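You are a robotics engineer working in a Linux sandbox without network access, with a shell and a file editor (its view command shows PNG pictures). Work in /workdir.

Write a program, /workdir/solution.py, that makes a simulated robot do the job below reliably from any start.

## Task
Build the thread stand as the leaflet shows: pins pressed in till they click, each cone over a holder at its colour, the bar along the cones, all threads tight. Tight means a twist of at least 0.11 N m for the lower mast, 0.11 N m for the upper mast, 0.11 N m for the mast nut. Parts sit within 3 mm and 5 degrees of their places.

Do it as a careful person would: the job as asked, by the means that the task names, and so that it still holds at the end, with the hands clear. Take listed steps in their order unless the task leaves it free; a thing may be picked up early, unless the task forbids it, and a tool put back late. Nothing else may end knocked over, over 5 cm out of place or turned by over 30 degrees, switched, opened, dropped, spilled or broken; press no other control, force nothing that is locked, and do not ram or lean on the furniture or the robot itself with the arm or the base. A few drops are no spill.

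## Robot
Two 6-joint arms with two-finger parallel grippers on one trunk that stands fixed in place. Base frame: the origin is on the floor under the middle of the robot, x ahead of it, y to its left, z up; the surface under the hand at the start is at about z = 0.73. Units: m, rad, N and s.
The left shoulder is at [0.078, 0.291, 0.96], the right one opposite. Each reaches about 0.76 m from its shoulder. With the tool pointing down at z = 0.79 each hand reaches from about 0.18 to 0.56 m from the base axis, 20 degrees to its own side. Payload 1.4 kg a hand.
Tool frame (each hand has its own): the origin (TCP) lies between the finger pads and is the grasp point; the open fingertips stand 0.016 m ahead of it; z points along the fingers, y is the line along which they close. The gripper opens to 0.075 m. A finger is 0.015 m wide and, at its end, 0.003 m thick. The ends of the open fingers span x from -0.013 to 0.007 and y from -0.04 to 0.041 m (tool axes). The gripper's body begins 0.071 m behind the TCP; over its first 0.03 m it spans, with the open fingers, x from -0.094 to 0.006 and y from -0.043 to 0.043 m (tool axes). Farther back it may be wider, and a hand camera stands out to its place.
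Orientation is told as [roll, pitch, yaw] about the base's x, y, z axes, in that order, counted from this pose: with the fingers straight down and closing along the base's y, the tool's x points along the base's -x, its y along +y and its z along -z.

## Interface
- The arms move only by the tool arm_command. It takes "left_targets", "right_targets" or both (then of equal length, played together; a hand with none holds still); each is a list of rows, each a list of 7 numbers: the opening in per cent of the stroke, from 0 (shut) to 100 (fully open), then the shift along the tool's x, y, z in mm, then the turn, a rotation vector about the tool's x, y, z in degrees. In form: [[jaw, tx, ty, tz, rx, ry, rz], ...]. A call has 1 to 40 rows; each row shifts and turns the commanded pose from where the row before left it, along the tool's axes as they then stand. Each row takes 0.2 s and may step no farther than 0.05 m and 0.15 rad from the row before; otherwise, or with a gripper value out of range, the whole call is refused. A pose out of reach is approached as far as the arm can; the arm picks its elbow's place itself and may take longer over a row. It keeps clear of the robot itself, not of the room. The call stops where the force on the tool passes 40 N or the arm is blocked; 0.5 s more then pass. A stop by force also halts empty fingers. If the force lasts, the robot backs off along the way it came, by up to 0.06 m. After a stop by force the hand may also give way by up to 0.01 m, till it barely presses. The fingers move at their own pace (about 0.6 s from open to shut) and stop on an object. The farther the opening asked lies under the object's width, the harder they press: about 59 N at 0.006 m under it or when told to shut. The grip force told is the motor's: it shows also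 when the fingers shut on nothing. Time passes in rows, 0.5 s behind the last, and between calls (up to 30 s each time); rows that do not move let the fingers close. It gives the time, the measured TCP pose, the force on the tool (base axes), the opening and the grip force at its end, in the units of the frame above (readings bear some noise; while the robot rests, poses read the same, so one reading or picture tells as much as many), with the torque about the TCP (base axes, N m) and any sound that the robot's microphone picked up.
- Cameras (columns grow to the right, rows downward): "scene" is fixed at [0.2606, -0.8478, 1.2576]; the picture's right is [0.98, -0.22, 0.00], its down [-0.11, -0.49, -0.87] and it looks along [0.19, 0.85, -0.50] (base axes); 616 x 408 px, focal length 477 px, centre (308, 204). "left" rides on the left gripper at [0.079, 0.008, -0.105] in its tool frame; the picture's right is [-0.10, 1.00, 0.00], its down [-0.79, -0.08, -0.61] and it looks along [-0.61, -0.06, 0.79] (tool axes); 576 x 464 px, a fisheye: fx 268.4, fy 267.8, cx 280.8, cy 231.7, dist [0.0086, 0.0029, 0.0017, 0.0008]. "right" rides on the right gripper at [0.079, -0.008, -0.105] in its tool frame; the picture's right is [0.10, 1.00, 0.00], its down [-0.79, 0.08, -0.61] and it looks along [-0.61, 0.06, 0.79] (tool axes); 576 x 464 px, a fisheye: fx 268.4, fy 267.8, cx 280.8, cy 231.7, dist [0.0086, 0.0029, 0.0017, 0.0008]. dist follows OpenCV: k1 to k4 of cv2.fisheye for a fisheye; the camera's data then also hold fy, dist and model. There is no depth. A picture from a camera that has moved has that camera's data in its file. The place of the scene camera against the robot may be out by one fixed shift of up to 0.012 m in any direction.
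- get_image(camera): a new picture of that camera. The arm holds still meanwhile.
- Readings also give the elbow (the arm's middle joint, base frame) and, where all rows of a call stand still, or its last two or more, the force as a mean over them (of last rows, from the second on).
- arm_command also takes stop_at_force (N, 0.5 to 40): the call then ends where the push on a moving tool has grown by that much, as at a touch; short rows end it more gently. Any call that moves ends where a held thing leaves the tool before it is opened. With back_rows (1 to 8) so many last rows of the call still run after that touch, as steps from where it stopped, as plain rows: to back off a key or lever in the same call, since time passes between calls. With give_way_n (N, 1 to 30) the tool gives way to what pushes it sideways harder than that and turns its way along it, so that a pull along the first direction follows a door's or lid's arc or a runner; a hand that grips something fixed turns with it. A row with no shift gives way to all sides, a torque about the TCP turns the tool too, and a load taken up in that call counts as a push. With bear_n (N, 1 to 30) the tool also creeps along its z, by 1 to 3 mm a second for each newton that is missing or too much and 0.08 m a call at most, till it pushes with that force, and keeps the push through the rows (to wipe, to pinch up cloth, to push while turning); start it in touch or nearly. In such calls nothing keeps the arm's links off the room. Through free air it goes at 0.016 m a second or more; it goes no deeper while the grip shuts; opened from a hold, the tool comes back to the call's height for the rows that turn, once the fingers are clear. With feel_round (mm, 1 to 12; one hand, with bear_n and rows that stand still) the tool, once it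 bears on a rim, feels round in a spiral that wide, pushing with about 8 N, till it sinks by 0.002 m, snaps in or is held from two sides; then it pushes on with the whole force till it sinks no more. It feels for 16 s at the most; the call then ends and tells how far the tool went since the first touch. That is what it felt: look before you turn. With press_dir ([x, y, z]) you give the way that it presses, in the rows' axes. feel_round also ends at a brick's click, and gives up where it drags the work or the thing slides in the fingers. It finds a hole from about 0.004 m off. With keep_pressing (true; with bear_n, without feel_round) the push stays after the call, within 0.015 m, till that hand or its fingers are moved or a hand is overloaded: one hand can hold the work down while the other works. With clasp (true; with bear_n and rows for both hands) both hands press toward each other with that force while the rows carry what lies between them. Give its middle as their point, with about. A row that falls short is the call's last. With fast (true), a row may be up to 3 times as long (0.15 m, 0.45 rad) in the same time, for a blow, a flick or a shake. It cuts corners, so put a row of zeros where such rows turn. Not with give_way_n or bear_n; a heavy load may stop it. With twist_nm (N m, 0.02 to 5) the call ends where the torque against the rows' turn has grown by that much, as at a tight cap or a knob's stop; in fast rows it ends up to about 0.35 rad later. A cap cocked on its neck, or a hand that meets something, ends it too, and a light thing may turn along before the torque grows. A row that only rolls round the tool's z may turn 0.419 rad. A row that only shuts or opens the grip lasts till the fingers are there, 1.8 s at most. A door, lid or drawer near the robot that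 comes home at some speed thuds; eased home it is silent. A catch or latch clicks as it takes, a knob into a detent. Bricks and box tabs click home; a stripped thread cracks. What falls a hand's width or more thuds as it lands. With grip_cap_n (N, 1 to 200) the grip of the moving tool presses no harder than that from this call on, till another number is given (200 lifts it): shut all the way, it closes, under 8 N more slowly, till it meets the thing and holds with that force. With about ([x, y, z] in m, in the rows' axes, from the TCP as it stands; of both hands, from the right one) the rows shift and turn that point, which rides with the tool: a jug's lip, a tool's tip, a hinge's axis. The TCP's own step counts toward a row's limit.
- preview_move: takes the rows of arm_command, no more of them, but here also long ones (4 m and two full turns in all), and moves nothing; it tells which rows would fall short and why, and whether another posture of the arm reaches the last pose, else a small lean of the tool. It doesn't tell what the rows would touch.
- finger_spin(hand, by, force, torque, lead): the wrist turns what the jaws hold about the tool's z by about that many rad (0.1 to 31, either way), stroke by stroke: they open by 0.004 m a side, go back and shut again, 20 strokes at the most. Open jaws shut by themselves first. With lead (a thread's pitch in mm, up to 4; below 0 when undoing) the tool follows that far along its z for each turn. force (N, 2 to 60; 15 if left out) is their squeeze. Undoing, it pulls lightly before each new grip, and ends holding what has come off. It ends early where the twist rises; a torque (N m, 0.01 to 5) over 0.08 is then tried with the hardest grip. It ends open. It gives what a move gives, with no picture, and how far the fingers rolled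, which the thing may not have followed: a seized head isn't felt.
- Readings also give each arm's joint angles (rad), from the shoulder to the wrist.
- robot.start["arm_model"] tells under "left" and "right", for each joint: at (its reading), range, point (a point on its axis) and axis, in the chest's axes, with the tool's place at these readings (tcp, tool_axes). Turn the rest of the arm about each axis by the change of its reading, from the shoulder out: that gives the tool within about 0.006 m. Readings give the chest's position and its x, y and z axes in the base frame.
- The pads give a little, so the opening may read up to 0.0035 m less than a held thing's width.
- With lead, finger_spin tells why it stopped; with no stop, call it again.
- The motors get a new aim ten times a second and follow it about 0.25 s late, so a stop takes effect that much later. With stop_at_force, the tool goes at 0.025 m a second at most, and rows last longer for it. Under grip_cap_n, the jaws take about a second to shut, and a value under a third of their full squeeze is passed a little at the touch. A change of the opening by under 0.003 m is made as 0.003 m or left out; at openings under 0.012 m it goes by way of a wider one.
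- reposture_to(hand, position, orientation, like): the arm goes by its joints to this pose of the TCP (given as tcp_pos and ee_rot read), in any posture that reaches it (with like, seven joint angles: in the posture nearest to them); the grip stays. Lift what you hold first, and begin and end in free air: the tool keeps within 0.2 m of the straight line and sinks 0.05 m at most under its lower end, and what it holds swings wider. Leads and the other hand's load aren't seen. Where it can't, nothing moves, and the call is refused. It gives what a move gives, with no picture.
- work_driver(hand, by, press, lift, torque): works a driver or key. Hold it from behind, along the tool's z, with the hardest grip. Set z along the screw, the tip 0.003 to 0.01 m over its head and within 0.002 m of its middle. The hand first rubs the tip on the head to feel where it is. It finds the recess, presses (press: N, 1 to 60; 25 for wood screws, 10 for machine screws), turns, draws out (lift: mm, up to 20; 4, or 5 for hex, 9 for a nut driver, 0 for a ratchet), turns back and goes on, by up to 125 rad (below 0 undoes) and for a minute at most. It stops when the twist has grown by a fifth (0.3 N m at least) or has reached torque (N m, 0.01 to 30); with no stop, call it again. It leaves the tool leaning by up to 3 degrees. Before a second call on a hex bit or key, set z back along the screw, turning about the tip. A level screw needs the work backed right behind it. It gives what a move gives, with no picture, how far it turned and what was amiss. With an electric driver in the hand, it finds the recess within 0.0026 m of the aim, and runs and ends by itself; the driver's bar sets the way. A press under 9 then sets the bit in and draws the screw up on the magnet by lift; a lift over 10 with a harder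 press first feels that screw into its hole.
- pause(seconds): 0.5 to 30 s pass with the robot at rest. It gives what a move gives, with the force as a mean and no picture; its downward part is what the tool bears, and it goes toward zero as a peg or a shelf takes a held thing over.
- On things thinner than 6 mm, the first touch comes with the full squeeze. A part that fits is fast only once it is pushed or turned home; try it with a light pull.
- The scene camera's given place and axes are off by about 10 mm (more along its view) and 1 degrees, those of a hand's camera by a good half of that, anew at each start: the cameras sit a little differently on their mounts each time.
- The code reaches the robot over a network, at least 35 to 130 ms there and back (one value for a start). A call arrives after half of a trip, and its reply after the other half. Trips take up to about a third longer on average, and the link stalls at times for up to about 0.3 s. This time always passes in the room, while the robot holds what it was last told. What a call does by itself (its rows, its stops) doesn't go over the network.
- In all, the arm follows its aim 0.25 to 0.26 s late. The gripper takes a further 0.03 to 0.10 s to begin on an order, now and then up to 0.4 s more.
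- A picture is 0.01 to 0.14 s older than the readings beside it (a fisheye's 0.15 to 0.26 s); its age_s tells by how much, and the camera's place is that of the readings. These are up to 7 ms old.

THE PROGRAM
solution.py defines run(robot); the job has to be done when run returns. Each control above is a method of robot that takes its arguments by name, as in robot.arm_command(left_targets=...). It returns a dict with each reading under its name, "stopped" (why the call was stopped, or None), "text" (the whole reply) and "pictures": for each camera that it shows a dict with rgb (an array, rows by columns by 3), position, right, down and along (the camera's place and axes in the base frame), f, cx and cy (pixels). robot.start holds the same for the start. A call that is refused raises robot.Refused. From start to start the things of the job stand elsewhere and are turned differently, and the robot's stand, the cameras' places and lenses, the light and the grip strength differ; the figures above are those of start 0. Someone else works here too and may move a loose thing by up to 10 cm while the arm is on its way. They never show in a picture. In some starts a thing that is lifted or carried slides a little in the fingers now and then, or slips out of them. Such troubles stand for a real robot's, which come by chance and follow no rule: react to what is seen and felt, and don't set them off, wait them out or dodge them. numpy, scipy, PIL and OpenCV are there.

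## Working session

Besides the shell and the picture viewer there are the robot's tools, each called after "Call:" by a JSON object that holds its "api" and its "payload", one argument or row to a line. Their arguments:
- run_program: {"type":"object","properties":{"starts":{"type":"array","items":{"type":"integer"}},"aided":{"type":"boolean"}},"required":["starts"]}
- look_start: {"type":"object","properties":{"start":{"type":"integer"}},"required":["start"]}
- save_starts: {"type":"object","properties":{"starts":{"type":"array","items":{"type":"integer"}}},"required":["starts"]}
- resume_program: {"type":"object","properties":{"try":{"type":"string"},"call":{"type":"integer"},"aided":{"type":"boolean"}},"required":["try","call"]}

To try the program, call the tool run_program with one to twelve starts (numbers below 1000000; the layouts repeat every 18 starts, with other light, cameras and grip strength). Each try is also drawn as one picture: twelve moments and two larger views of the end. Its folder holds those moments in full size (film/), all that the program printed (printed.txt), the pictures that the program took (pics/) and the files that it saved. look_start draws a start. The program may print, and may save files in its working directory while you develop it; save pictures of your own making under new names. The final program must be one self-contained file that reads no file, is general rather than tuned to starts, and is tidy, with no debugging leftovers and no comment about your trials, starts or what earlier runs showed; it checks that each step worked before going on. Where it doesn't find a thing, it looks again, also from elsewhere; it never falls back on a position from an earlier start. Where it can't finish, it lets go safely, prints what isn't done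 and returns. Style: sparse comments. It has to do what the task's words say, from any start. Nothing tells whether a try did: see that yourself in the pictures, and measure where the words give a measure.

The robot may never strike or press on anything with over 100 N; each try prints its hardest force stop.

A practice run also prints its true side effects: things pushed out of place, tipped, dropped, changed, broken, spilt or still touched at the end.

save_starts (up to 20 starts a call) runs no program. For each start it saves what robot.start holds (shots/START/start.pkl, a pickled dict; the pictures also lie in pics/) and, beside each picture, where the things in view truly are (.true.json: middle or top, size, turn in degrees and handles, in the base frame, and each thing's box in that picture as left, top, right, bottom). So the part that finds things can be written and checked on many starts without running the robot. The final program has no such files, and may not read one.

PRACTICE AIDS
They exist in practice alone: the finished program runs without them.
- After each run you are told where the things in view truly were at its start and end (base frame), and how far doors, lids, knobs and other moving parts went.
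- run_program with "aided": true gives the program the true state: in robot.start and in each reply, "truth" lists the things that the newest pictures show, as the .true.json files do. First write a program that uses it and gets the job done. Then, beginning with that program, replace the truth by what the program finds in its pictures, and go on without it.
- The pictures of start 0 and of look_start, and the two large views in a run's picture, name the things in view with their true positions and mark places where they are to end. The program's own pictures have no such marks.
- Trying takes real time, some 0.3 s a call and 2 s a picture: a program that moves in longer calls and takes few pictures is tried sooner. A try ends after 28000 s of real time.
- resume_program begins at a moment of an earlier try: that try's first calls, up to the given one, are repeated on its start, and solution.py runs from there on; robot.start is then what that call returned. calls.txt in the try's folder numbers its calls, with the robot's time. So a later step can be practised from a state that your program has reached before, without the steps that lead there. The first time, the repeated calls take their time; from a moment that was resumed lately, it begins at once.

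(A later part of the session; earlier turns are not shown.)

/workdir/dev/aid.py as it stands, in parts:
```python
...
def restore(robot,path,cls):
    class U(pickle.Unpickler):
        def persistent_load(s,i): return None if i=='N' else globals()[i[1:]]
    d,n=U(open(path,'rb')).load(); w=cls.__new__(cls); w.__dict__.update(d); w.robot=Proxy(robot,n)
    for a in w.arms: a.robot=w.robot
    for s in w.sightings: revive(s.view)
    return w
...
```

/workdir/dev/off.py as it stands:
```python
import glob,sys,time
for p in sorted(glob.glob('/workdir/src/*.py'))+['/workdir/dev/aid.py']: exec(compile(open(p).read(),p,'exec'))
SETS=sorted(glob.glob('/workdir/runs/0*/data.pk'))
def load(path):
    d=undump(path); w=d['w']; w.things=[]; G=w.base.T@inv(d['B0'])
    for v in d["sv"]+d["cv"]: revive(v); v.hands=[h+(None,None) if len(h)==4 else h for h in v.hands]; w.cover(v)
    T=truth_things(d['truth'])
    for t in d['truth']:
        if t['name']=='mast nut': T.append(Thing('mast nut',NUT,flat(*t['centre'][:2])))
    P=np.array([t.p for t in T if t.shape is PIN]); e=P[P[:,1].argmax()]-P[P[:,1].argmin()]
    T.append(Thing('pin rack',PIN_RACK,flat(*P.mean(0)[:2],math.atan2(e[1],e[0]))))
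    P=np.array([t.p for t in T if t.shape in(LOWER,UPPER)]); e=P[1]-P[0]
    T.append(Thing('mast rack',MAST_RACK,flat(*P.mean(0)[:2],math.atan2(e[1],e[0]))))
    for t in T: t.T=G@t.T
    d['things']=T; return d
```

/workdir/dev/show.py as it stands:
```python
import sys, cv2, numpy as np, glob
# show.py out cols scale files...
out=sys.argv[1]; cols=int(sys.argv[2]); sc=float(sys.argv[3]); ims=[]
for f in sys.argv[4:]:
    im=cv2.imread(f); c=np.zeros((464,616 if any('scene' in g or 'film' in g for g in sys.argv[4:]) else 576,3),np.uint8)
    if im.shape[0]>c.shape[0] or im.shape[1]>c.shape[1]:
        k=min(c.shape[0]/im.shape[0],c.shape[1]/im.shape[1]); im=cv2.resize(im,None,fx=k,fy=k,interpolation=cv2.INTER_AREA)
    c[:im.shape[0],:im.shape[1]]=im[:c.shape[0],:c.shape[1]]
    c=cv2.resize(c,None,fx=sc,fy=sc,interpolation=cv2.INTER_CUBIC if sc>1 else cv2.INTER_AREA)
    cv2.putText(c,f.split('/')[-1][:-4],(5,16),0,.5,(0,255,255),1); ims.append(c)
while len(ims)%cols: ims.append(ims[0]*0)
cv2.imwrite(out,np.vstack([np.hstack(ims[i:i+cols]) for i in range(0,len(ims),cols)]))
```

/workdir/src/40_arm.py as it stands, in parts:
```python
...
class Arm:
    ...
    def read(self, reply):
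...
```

```bash
cd /workdir; grep "held\|side\|again\|peck\|Trouble" runs/030_start48/printed.txt | cut -c1-130
```

```text
  #113 held 1.9 spool pin [ 0.9  -0.22  0.63 -0.02 -0.3   0.  ] score 0.73 n 39 share 0.59 ([0.462, -0.14], 0.767, -40.0, 0)
  #115 side spool pin [ 0.56  0.    0.56  0.   -0.13 -0.  ] score 0.63 n 36 share 0.51 ([0.462, -0.14], 0.767, -40.0, 0)
  #116 again spool pin [ 0.3  -0.24  0.25 -0.02 -0.11 -0.  ] score 0.74 n 37 share 0.56 ([0.462, -0.14], 0.767, -40.0, 0)
  #124 peck 0 [0. 0.] [-0.04 -0.16] -4.52 3.20
  #140 held 6.0 spool pin [ 0.21  0.05  0.04  0.05 -0.1   0.  ] score 0.75 n 37 share 0.53 ([0.455, -0.058], 0.767, -44.0, 0)
  #142 side spool pin [ 1.01  0.01  5.94  0.   -1.68  0.  ] score 0.72 n 31 share 0.44 ([0.455, -0.058], 0.767, -44.0, 0)
  #143 again spool pin [ 0.09 -0.04  0.2   0.02  0.    0.  ] score 0.79 n 34 share 0.49 ([0.455, -0.058], 0.767, -44.0, 0)
  #148 peck 0 [0. 0.] [-0.37  1.12] -1.60 6.30
  #157 peck 1 [ 1.  -0.5] [-0.23  0.37] -1.90 5.60
  #166 peck 2 [ 2.  -0.5] [-0.2   0.64] -2.01 7.30
  #175 peck 3 [ 2.  -0.5] [-0.02  0.08] -2.62 8.30
  #177 held 2.8 spool pin [ 0.09  0.11 -0.05  0.04 -0.05 -0.  ] score 0.82 n 33 share 0.47 ([0.455, -0.061], 0.747, -44.0, 2)
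  #179 side spool pin [-1.76 -0.01 -5.78 -0.    3.16 -0.  ] score 0.54 n 34 share 0.49 ([0.455, -0.061], 0.748, -44.0, 2)
  #180 again spool pin [ 0.53  0.12  0.12  0.05 -0.21  0.  ] score 0.83 n 38 share 0.54 ([0.455, -0.061], 0.748, -44.0, 2)
  #188 peck 4 [2.5 0. ] [6.22 0.21] -2.22 6.50
  #197 peck 5 [ 2.5 -0.5] [ 2.29 -0.82] -2.19 6.00
  #206 peck 6 [-2.5 -0.5] [-1.7 -0.7] -2.53 6.80
  #215 peck 7 [-3.  0.] [-3.76  0.1 ] -1.99 7.10
  #217 held 0.6 spool pin [ 0.48 -0.06  0.39  0.04 -0.13  0.  ] score 0.89 n 38 share 0.54 ([0.451, -0.058], 0.761, -45.0, 1)
  #219 side spool pin [ 0.47  0.   -0.31  0.   -1.86  0.  ] score 0.48 n 35 share 0.50 ([0.451, -0.058], 0.761, -45.0, 1)
  #220 again spool pin [ 0.5  -0.05  0.17  0.04 -0.2   0.  ] score 0.90 n 38 share 0.54 ([0.451, -0.058], 0.761, -45.0, 1)
  #226 peck 8 [2.5 1. ] [-0.06  1.06] -3.45 2.40
  #240 held 8.3 spool pin [ 0.15  0.06  0.    0.05 -0.08  0.  ] score 0.78 n 38 share 0.54 ([0.444, 0.071], 0.764, -40.0, 0)
  #242 side spool pin [ 1.24 -0.   -0.17 -0.   -2.1  -0.  ] score 0.56 n 36 share 0.51 ([0.444, 0.07], 0.764, -40.0, 0)
  #243 again spool pin [ 0.92 -0.03  0.32  0.03 -0.32  0.  ] score 0.89 n 39 share 0.56 ([0.444, 0.07], 0.764, -40.0, 0)
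  #247 peck 0 [0. 0.] [0.82 0.27] -4.23 1.70
  #260 held 9.5 spool pin [ 0.92  0.06  0.49  0.01 -0.26  0.  ] score 0.65 n 38 share 0.54 ([0.438, 0.15], 0.765, -39.0, 0)
  #262 side spool pin [-0.65 -0.   -0.33 -0.   -0.56 -0.  ] score 0.65 n 37 share 0.53 ([0.438, 0.149], 0.765, -39.0, 0)
  #263 again spool pin [ 0.09  0.06  0.01  0.02 -0.03 -0.  ] score 0.42 n 38 share 0.54 ([0.438, 0.149], 0.765, -39.0, 0)
  #270 peck 0 [0. 0.] [-1.59  0.45] -3.10 1.60
  #284 held 2.7 lower mast [ 0.58 -0.22  0.88 -0.08 -0.03 -0.  ] score 0.82 n 80 share 0.71 ([0.448, 0.006], 0.782, -23.0, 0)
  #286 side lower mast [-2.35  0.01 -0.04  0.   -0.04  0.  ] score 0.96 n 58 share 0.51 ([0.448, 0.006], 0.782, -23.0, 0)
  #287 again lower mast [ 0.04  0.03  0.07 -0.11  0.11 -0.  ] score 0.70 n 83 share 0.73 ([0.448, 0.006], 0.782, -23.0, 0)
  #293 peck 0 [0. 0.] [0.23 0.08] 0.96 2.70
  #299 peck 1 [1.5 0. ] [3.6  0.05] 0.73 5.00
  #305 peck 2 [-1.5  0. ] [-3.23 -0.01] -3.69 1.90
  #356 held 2.2 upper mast [ 0.11 -0.17  1.11  0.11  0.03 -0.  ] score 0.63 n 82 share 0.74 ([0.446, 0.007], 0.886, -14.0, 1)
  #358 side upper mast [-0.61 -0.    1.13 -0.    0.33 -0.  ] score 0.82 n 43 share 0.38 ([0.446, 0.007], 0.886, -14.0, 1)
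  #359 again upper mast [ 0.46 -0.15  0.18  0.11 -0.24 -0.  ] score 0.64 n 82 share 0.74 ([0.446, 0.007], 0.886, -14.0, 1)
  #364 peck 0 [0. 0.] [-1.54  0.48] -7.70 2.50
  #419 held 1.5 cone holder [ 0.27  0.06  0.44 -0.01  0.13 -0.  ] score 0.51 n 74 share 0.85 ([0.464, -0.136], 0.833, -162.0, 1)
  #421 side cone holder [0. 0. 0. 0. 0. 0.] score 0.00 n 0 share 0.00 ([0.464, -0.137], 0.832, -162.0, 1)
  #429 peck 0 [0. 0.] [-2.13  0.78] -6.40 1.60
  #443 held 4.0 cone holder [ 0.67 -0.26  2.7   0.    0.02  0.  ] score 0.59 n 73 share 0.84 ([0.459, -0.058], 0.834, 129.0, 0)
  #445 side cone holder [ 4.46 -0.01  0.75 -0.   -5.22 -0.  ] score 0.54 n 16 share 0.18 ([0.459, -0.058], 0.834, 129.0, 0)
  #446 again cone holder [ 0.28 -0.09  0.74  0.01 -0.04 -0.  ] score 0.38 n 74 share 0.85 ([0.459, -0.058], 0.834, 129.0, 0)
  #453 peck 0 [0. 0.] [-1.17  1.22] -4.67 0.50
  #473 held 1.4 cone holder [-0.36 -0.12  1.18 -0.02 -0.13 -0.  ] score 0.62 n 71 share 0.82 ([0.444, 0.066], 0.832, -113.0, 2)
  #475 side cone holder [-2.11 -0.    0.11  0.    3.26  0.  ] score 0.69 n 15 share 0.17 ([0.444, 0.066], 0.832, -113.0, 2)
  #476 again cone holder [ 0.51  0.03  0.76 -0.01 -0.15  0.  ] score 0.43 n 71 share 0.82 ([0.444, 0.066], 0.832, -113.0, 2)
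  #484 peck 0 [0. 0.] [-2.06 -2.47] -6.64 0.30
  #501 held 4.5 cone holder [ 0.59 -0.08  0.83 -0.03  0.02  0.  ] score 0.50 n 73 share 0.85 ([0.431, 0.148], 0.83, 157.0, 1)
  #503 side cone holder [-0.33 -0.02 -1.   -0.    0.07  0.  ] score 0.84 n 31 share 0.35 ([0.432, 0.148], 0.83, 156.0, 1)
  #504 again cone holder [ 0.98 -0.07  1.7  -0.04  0.07  0.  ] score 0.49 n 73 share 0.85 ([0.432, 0.148], 0.83, 156.0, 1)
  #510 peck 0 [0. 0.] [-1.16  0.95] -5.09 1.60
  #529 held 1.5 red thread cone [-0.09 -0.05  1.24  0.04  0.03 -0.  ] score 0.65 n 124 share 0.84 ([0.432, 0.145], 0.832, -134.0, 
  #531 side red thread cone [-11.54   0.01   6.08  -0.     8.48   0.  ] score 0.71 n 13 share 0.07 ([0.432, 0.145], 0.832, -134.0,
  #532 again red thread cone [ 0.45  0.22 -0.42  0.08 -0.12  0.  ] score 0.29 n 124 share 0.84 ([0.432, 0.145], 0.832, -134.0, 0)
  #538 peck 0 [0. 0.] [-14.41  -0.58] -13.10 0.60
  #561 held 2.7 red thread cone [ 0.19  0.69  0.68  0.22 -0.09 -0.  ] score 0.51 n 149 share 0.86 ([0.437, 0.15], 0.751, -136.0, 0
  #579 held 0.1 black thread cone [ 0.19 -0.19  0.73 -0.08 -0.05  0.  ] score 0.58 n 126 share 0.86 ([0.445, 0.065], 0.828, 116.0,
  #579 again black thread cone [ 0.04 -0.05  0.04 -0.06  0.05  0.  ] score 0.59 n 123 share 0.85 ([0.445, 0.065], 0.828, 116.0, 1)
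  #583 peck 0 [0. 0.] [-5.09 -6.42] -8.26 0.00
  #605 held -1.6 black thread cone [ 0.11 -0.56  0.43 -0.11  0.03  0.  ] score 0.54 n 106 share 0.68 ([0.443, 0.068], 0.749, 117.0
  #624 held 10.6 blue thread cone [-0.55 -0.01 -0.07 -0.03  0.23  0.  ] score 0.54 n 153 share 0.87 ([0.459, -0.066], 0.835, -10.0
  #626 side blue thread cone [-2.14 -0.06 -0.2  -0.01  0.08 -0.  ] score 0.76 n 94 share 0.51 ([0.46, -0.066], 0.835, -10.0, 2)
  #627 again blue thread cone [-0.7   0.05  0.34 -0.07  0.36 -0.  ] score 0.63 n 154 share 0.88 ([0.46, -0.066], 0.835, -10.0, 2)
  #631 peck 0 [0. 0.] [-8.02  6.88] -9.02 0.40
  #646 held 3.7 blue thread cone [-1.56 -0.17  0.26 -0.06  0.43 -0.  ] score 0.55 n 129 share 0.87 ([0.452, -0.06], 0.752, -10.0, 
  #662 held 1.6 blue thread cone [-0.14 -0.46  0.44 -0.14  0.13 -0.  ] score 0.54 n 130 share 0.87 ([0.451, -0.06], 0.753, -10.0, 
Trouble: the brown thread cone has been moved.
  #700 held 2.5 brown thread cone [ 0.86 -0.18  0.92 -0.04 -0.39 -0.  ] score 0.58 n 148 share 0.84 ([0.46, -0.143], 0.833, 148.0,
  #702 side brown thread cone [-2.04 -0.02  0.45 -0.    0.02 -0.  ] score 0.88 n 36 share 0.20 ([0.461, -0.142], 0.834, 148.0, 0)
  #703 again brown thread cone [ 0.79 -0.23  1.05  0.    0.03  0.  ] score 0.54 n 147 share 0.84 ([0.461, -0.142], 0.834, 148.0, 0
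  #707 peck 0 [0. 0.] [-5.8  0.8] -6.39 0.10
  #723 held 0.4 brown thread cone [ 0.17 -0.24  0.08 -0.02 -0.11 -0.  ] score 0.44 n 147 share 0.84 ([0.459, -0.139], 0.752, 149.0
  #746 held -0.1 thread guide bar [-0.01 -0.26  0.72 -0.02  0.03  0.16] score 0.63 n 78 share 0.48 ([0.411, -0.001], 0.99, -85.0, 
  #748 side thread guide bar [-0.91  0.   -0.44 -0.    0.32 -0.  ] score 0.80 n 39 share 0.19 ([0.411, -0.001], 0.991, -85.0, 1)
  #749 again thread guide bar [ 0.07 -0.33  1.09 -0.02 -0.26  0.12] score 0.62 n 78 share 0.48 ([0.411, -0.001], 0.991, -85.0, 1)
  #758 peck 0 [0. 0.] [ 1.19 -0.02] -1.49 4.50
  #765 peck 1 [-1.5  0. ] [-3.03 -2.07] -7.84 1.70
  #780 held 3.8 mast nut [-0.    0.01  0.8   0.    0.28  0.  ] score 0.66 n 34 share 0.62 ([0.451, 0.0], 0.998, 136.0, 1)
  #782 side mast nut [0. 0. 0. 0. 0. 0.] score 0.00 n 0 share 0.00 ([0.452, 0.0], 0.998, 136.0, 1)
  #788 peck 0 [0. 0.] [0.7  1.08] -3.75 1.60
```

```bash
cd /workdir; ls runs/030_start104/o | tr '\n' ' ' | cut -c1-900; python3 dev/show.py /tmp/a.png 2 0.62 runs/030_start104/o/341_sight.jpg runs/030_start104/o/352_held.jpg runs/030_start104/o/354_side.jpg runs/030_start48/o/284_held.jpg; sed -n 340,356p runs/030_start104/log.txt | cut -c1-200
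```

```text
065_sight.jpg 073_held.jpg 075_side.jpg 076_again.jpg 081_sight.jpg 084_sight.jpg 090_held.jpg 092_side.jpg 093_again.jpg 098_sight.jpg 101_sight.jpg 108_sight.jpg 126_sight.jpg 128_sight.jpg 142_sight.jpg 145_held.jpg 150_sight.jpg 191_sight.jpg 197_held.jpg 199_side.jpg 200_sight.jpg 240_left.jpg 243_sight.jpg 249_held.jpg 251_side.jpg 252_again.jpg 252_sight.jpg 265_left.jpg 267_sight.jpg 276_held.jpg 278_side.jpg 279_again.jpg 279_sight.jpg 298_left.jpg 300_sight.jpg 306_held.jpg 308_side.jpg 309_again.jpg 309_sight.jpg 339_left.jpg 341_sight.jpg 352_held.jpg 354_side.jpg 355_again.jpg 355_sight.jpg 393_held.jpg 395_side.jpg 396_again.jpg 396_sight.jpg 433_held.jpg 435_side.jpg 436_again.jpg 436_sight.jpg 486_held.jpg 488_side.jpg 489_again.jpg 489_sight.jpg 527_held.jpg 529_side.jpg 530_again.jpg 530_sight.jpg 567_held.jpg 569_side.jpg 570_again.jpg 570_sight.jpg 628_held.jpg 630_si
#340 arm_command {'left_targets': 15} 
#341 get_image {'camera': 'left'} 
#342 arm_command {'left_targets': 9} 
#343 arm_command {'left_targets': 4} 
#344 arm_command {'left_targets': 4} 
#345 arm_command {'left_targets': 2} 
#346 arm_command {'left_targets': 2} 
#347 arm_command {'left_targets': 2} 
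#348 arm_command {'left_targets': 2} 
#349 arm_command {'left_targets': 4} 
#350 arm_command {'left_targets': 7} 
#351 arm_command {'left_targets': 23} 
#352 get_image {'camera': 'left'} 
#353 arm_command {'right_targets': 12} 
#354 get_image {'camera': 'right'} 
#355 arm_command {'right_targets': 13} 
#356 arm_command {'left_targets': 4} 
```

View /tmp/a.png

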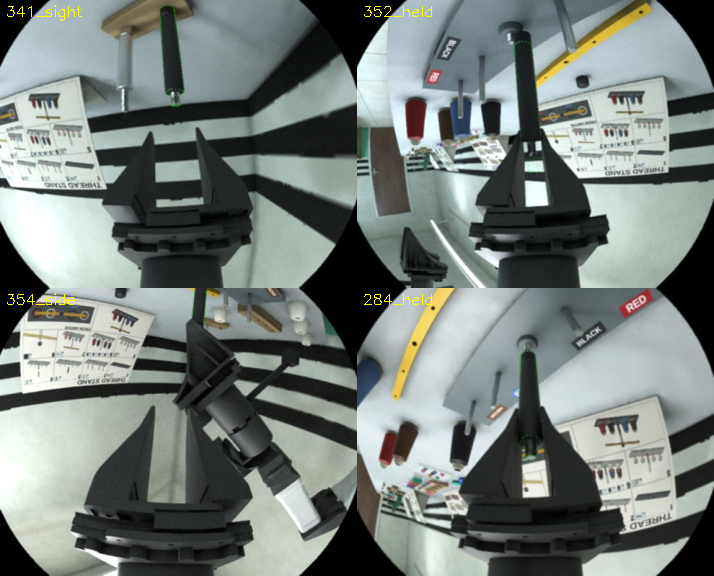

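```bash
cd /workdir; python3 - <<'E'
import cv2, numpy as np
fs=['runs/030_start104/o/352_held.jpg','runs/030_start48/o/284_held.jpg','runs/030_start104/o/073_held.jpg','runs/030_start104/o/075_side.jpg']
out=np.hstack([cv2.resize(cv2.imread(f)[20:600,440:690],None,fx=1.5,fy=1.5,interpolation=cv2.INTER_CUBIC) for f in fs[:3]]+[cv2.resize(cv2.imread(fs[3])[0:580,350:750],None,fx=1.5,fy=1.5,interpolation=cv2.INTER_CUBIC)])
cv2.imwrite('/tmp/a.png',np.clip(255*(out/255.)**0.7,0,255))
E
```

```text
[ WARN:0@0.123] global loadsave.cpp:1063 imwrite_ Unsupported depth image for selected encoder is fallbacked to CV_8U.
```

View /tmp/a.png

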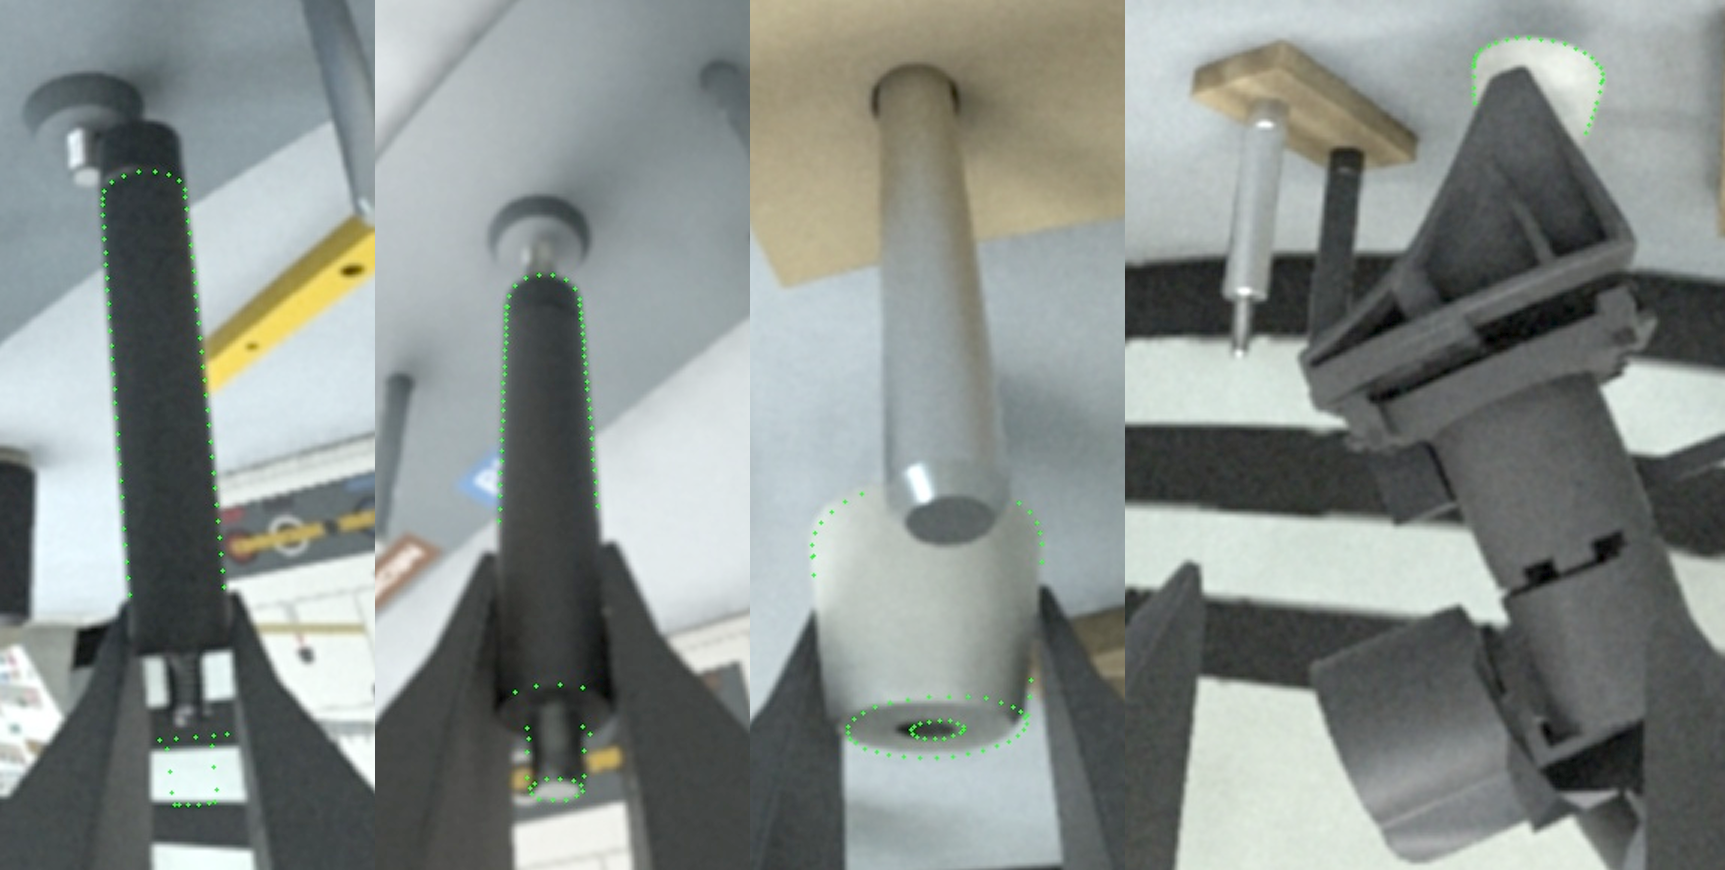

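```bash
cd /workdir; grep -v "^    \|pull" runs/030_start104/printed.txt | cut -c1-170 | grep -v "^$" | sed -n 136,175p; cat > dev/t27.py <<'E'
exec(open('/workdir/dev/off.py').read())
class R: start={}; Refused=None
for run in sys.argv[1:]:
  L={'left':[],'right':[]}
  for f in sorted(glob.glob(run+'/s*.ck')):
    w=restore(R,f,Builder)
    for a in w.arms: L[a.name].append(a.lag*1e3)
  for n in L: print(run,n,'\n',np.min(L[n],0).round().ravel(),'\n',np.max(L[n],0).round().ravel())
E
python3 dev/t27.py runs/028_start37 runs/030_start48 runs/030_start104
```

```text
  #565 peck 7 [-1.  0.] [2.91 0.56] 14.58 8.90
  #567 held 8.1 lower mast [-0.27  0.23 -0.05  0.01  0.08 -0.  ] score 0.62 n 71 share 0.70 ([0.461, -0.087], 0.757, -32.0, 2)
  #569 side lower mast [ 1.59 -0.01 -0.76 -0.   -0.69  0.  ] score 0.75 n 38 share 0.34 ([0.461, -0.087], 0.757, -32.0, 2)
  #570 again lower mast [-0.39  0.16 -0.01  0.01  0.11 -0.  ] score 0.60 n 71 share 0.70 ([0.461, -0.087], 0.757, -32.0, 2)
  #570 sight cone stand base [-1.17 -1.94 -1.67 -0.28  0.05 -0.19] score 0.78 n 266 share 0.73 ([0.445, -0.078], 0.73, -90.0, 0)
  #578 peck 8 [-1.  0.] [3.69 0.77] 15.57 7.90
  #587 peck 9 [-1.5  0. ] [0.34 0.71] 14.86 8.70
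  #596 peck 10 [-2.  0.] [-0.37  0.44] 14.76 9.50
  #605 peck 11 [-2.5 -0.5] [-1.87 -0.65] 14.37 9.80
Trouble: the lower mast doesn't find its place.
   at offer:1817 < bring:1831 < mount:1930 < persist:1984 # 606
   truth [('lower mast', [0.458, -0.086, 0.818], 8)]
  #617 base found 0.87 [-0.24 -0.   -0.26 -0.01  0.   -0.06]
  #625 base found 0.86 [ 0.08 -0.02 -0.12 -0.02  0.04 -0.14]
  #628 held 23.5 lower mast [-0.22  0.12 -0.05  0.04  0.05 -0.  ] score 0.37 n 71 share 0.70 ([0.44, -0.072], 0.749, -32.0, 9)
  #630 side lower mast [-8.86 -0.01 -2.38 -0.    6.41 -0.  ] score 0.71 n 46 share 0.41 ([0.44, -0.072], 0.749, -32.0, 9)
  #631 again lower mast [-0.38  0.02  0.04  0.01  0.1  -0.  ] score 0.65 n 71 share 0.72 ([0.44, -0.072], 0.749, -32.0, 9)
  #631 sight cone stand base [-3.33  0.09 -1.54 -0.33 -0.05  0.2 ] score 0.74 n 287 share 0.81 ([0.445, -0.078], 0.73, -90.0, 0)
  #640 peck 0 [0. 0.] [ 5.53 -4.98] 2.72 6.60
  #649 peck 1 [0. 0.] [3.74 2.15] 2.11 6.80
  #658 peck 2 [-0.5  0. ] [0.25 2.54] 1.21 6.60
  #667 peck 3 [-0.5 -0.5] [-0.5   1.84] -0.53 7.20
  #669 held 0.5 lower mast [-0.03  0.16 -0.03 -0.01  0.01 -0.  ] score 0.37 n 71 share 0.72 ([0.436, -0.061], 0.748, -31.0, 25)
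  #671 side lower mast [-32.33  -0.01   1.58   0.    22.58  -0.01] score 0.50 n 60 share 0.54 ([0.437, -0.061], 0.749, -31.0, 25)
  #672 again lower mast [-0.57 -0.02  0.25 -0.03  0.17  0.  ] score 0.63 n 73 share 0.75 ([0.437, -0.061], 0.749, -31.0, 25)
  #672 sight cone stand base [-0.14 -0.96  0.22 -0.24 -0.3  -0.  ] score 0.79 n 283 share 0.80 ([0.445, -0.078], 0.73, -90.0, 0)
  #678 peck 4 [ 0. -1.] [-1.04  2.19] -6.40 2.20
  #679 on thread 3.39
  #680 stroke 0.01 0.00 True [0.18 0.14 0.07] [-0.6 -2.2  3.4] [ 0.44 -0.6   1.09]
Trouble: the lower mast slipped out of the left hand.
   at play:897 < set_jaw:1015 < screw_on:1897 < mount:1935 < persist:1984 # 684
   truth [('lower mast', [0.535, -0.037, 0.739], 90)]
  #704 base found 0.84 [-0.53  0.85 -0.7   0.03 -0.02 -0.01]
  #720 base found 0.86 [-0.21  0.3  -0.14  0.02  0.02 -0.01]
  #734 base found 0.86 [ 0.34 -0.28  0.06 -0.01  0.05  0.05]
Trouble: the lower mast isn't in sight.
   at bring:1836 < mount:1930 < persist:1984 # 734
   truth [('lower mast', [0.535, -0.037, 0.739], 90)]
  #753 base found 0.85 [ 0.05 -1.4  -0.63 -0.   -0.01  0.09]
  #769 base found 0.86 [-0.45  0.47 -0.01  0.    0.06 -0.2 ]
runs/028_start37 left 
 [  3.   1. -21.  -6.  -8. -22.  -6. -21. -35. -20. -22. -31.] 
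 [ 8. 31. 21. 32. 10. 10. -3. 20.  3. 11. -7. -0.]
runs/028_start37 right 
 [ -1.   3.   8.  -4.  -2.  -1. -13. -27.  -9. -22. -14. -16.] 
 [  3.  12.  23.   2.   7.   3.  -4.  -7.   1. -15.  -8.  -5.]
runs/030_start48 left 
 [ -6.   4. -14.   4. -14. -20. -11. -22. -35. -10. -25. -32.] 
 [ 7. 28.  9. 35. 10.  7.  0. 25. -5. 25. -2. -3.]
runs/030_start48 right 
 [ -0.   3.   6.  -3.   3.   2. -11. -23. -11. -35.  -9. -13.] 
 [ 7. 16. 25. 12. 25. 17. -3. -6.  9. -6.  3.  4.]
runs/030_start104 left 
 [  1.  10.   4.   6.   2.   2.  -8. -21. -14. -11.  -8.  -7.] 
 [ 4. 11. 13. 11.  7.  5. -4. -6. -7. -2. -2. -5.]
runs/030_start104 right 
 [  2.   1.   3.  10.   1.   2.  -9. -18. -18. -10.  -8.  -6.] 
 [  5.   9.  11.  15.   3.   3.  -6.  -7. -10.  -4.  -4.  -2.]
```

```bash
cd /workdir && ls && wc -l src/*.py
```

```text
dev
pics
runs
shots
solution.py
src
start0
v
   163 src/10_geometry.py
   217 src/20_shapes.py
   227 src/30_vision.py
   113 src/35_finding.py
   295 src/40_arm.py
    86 src/50_plan.py
   287 src/60_job.py
   236 src/70_handle.py
   112 src/75_haul.py
   295 src/80_build.py
  2031 total
```

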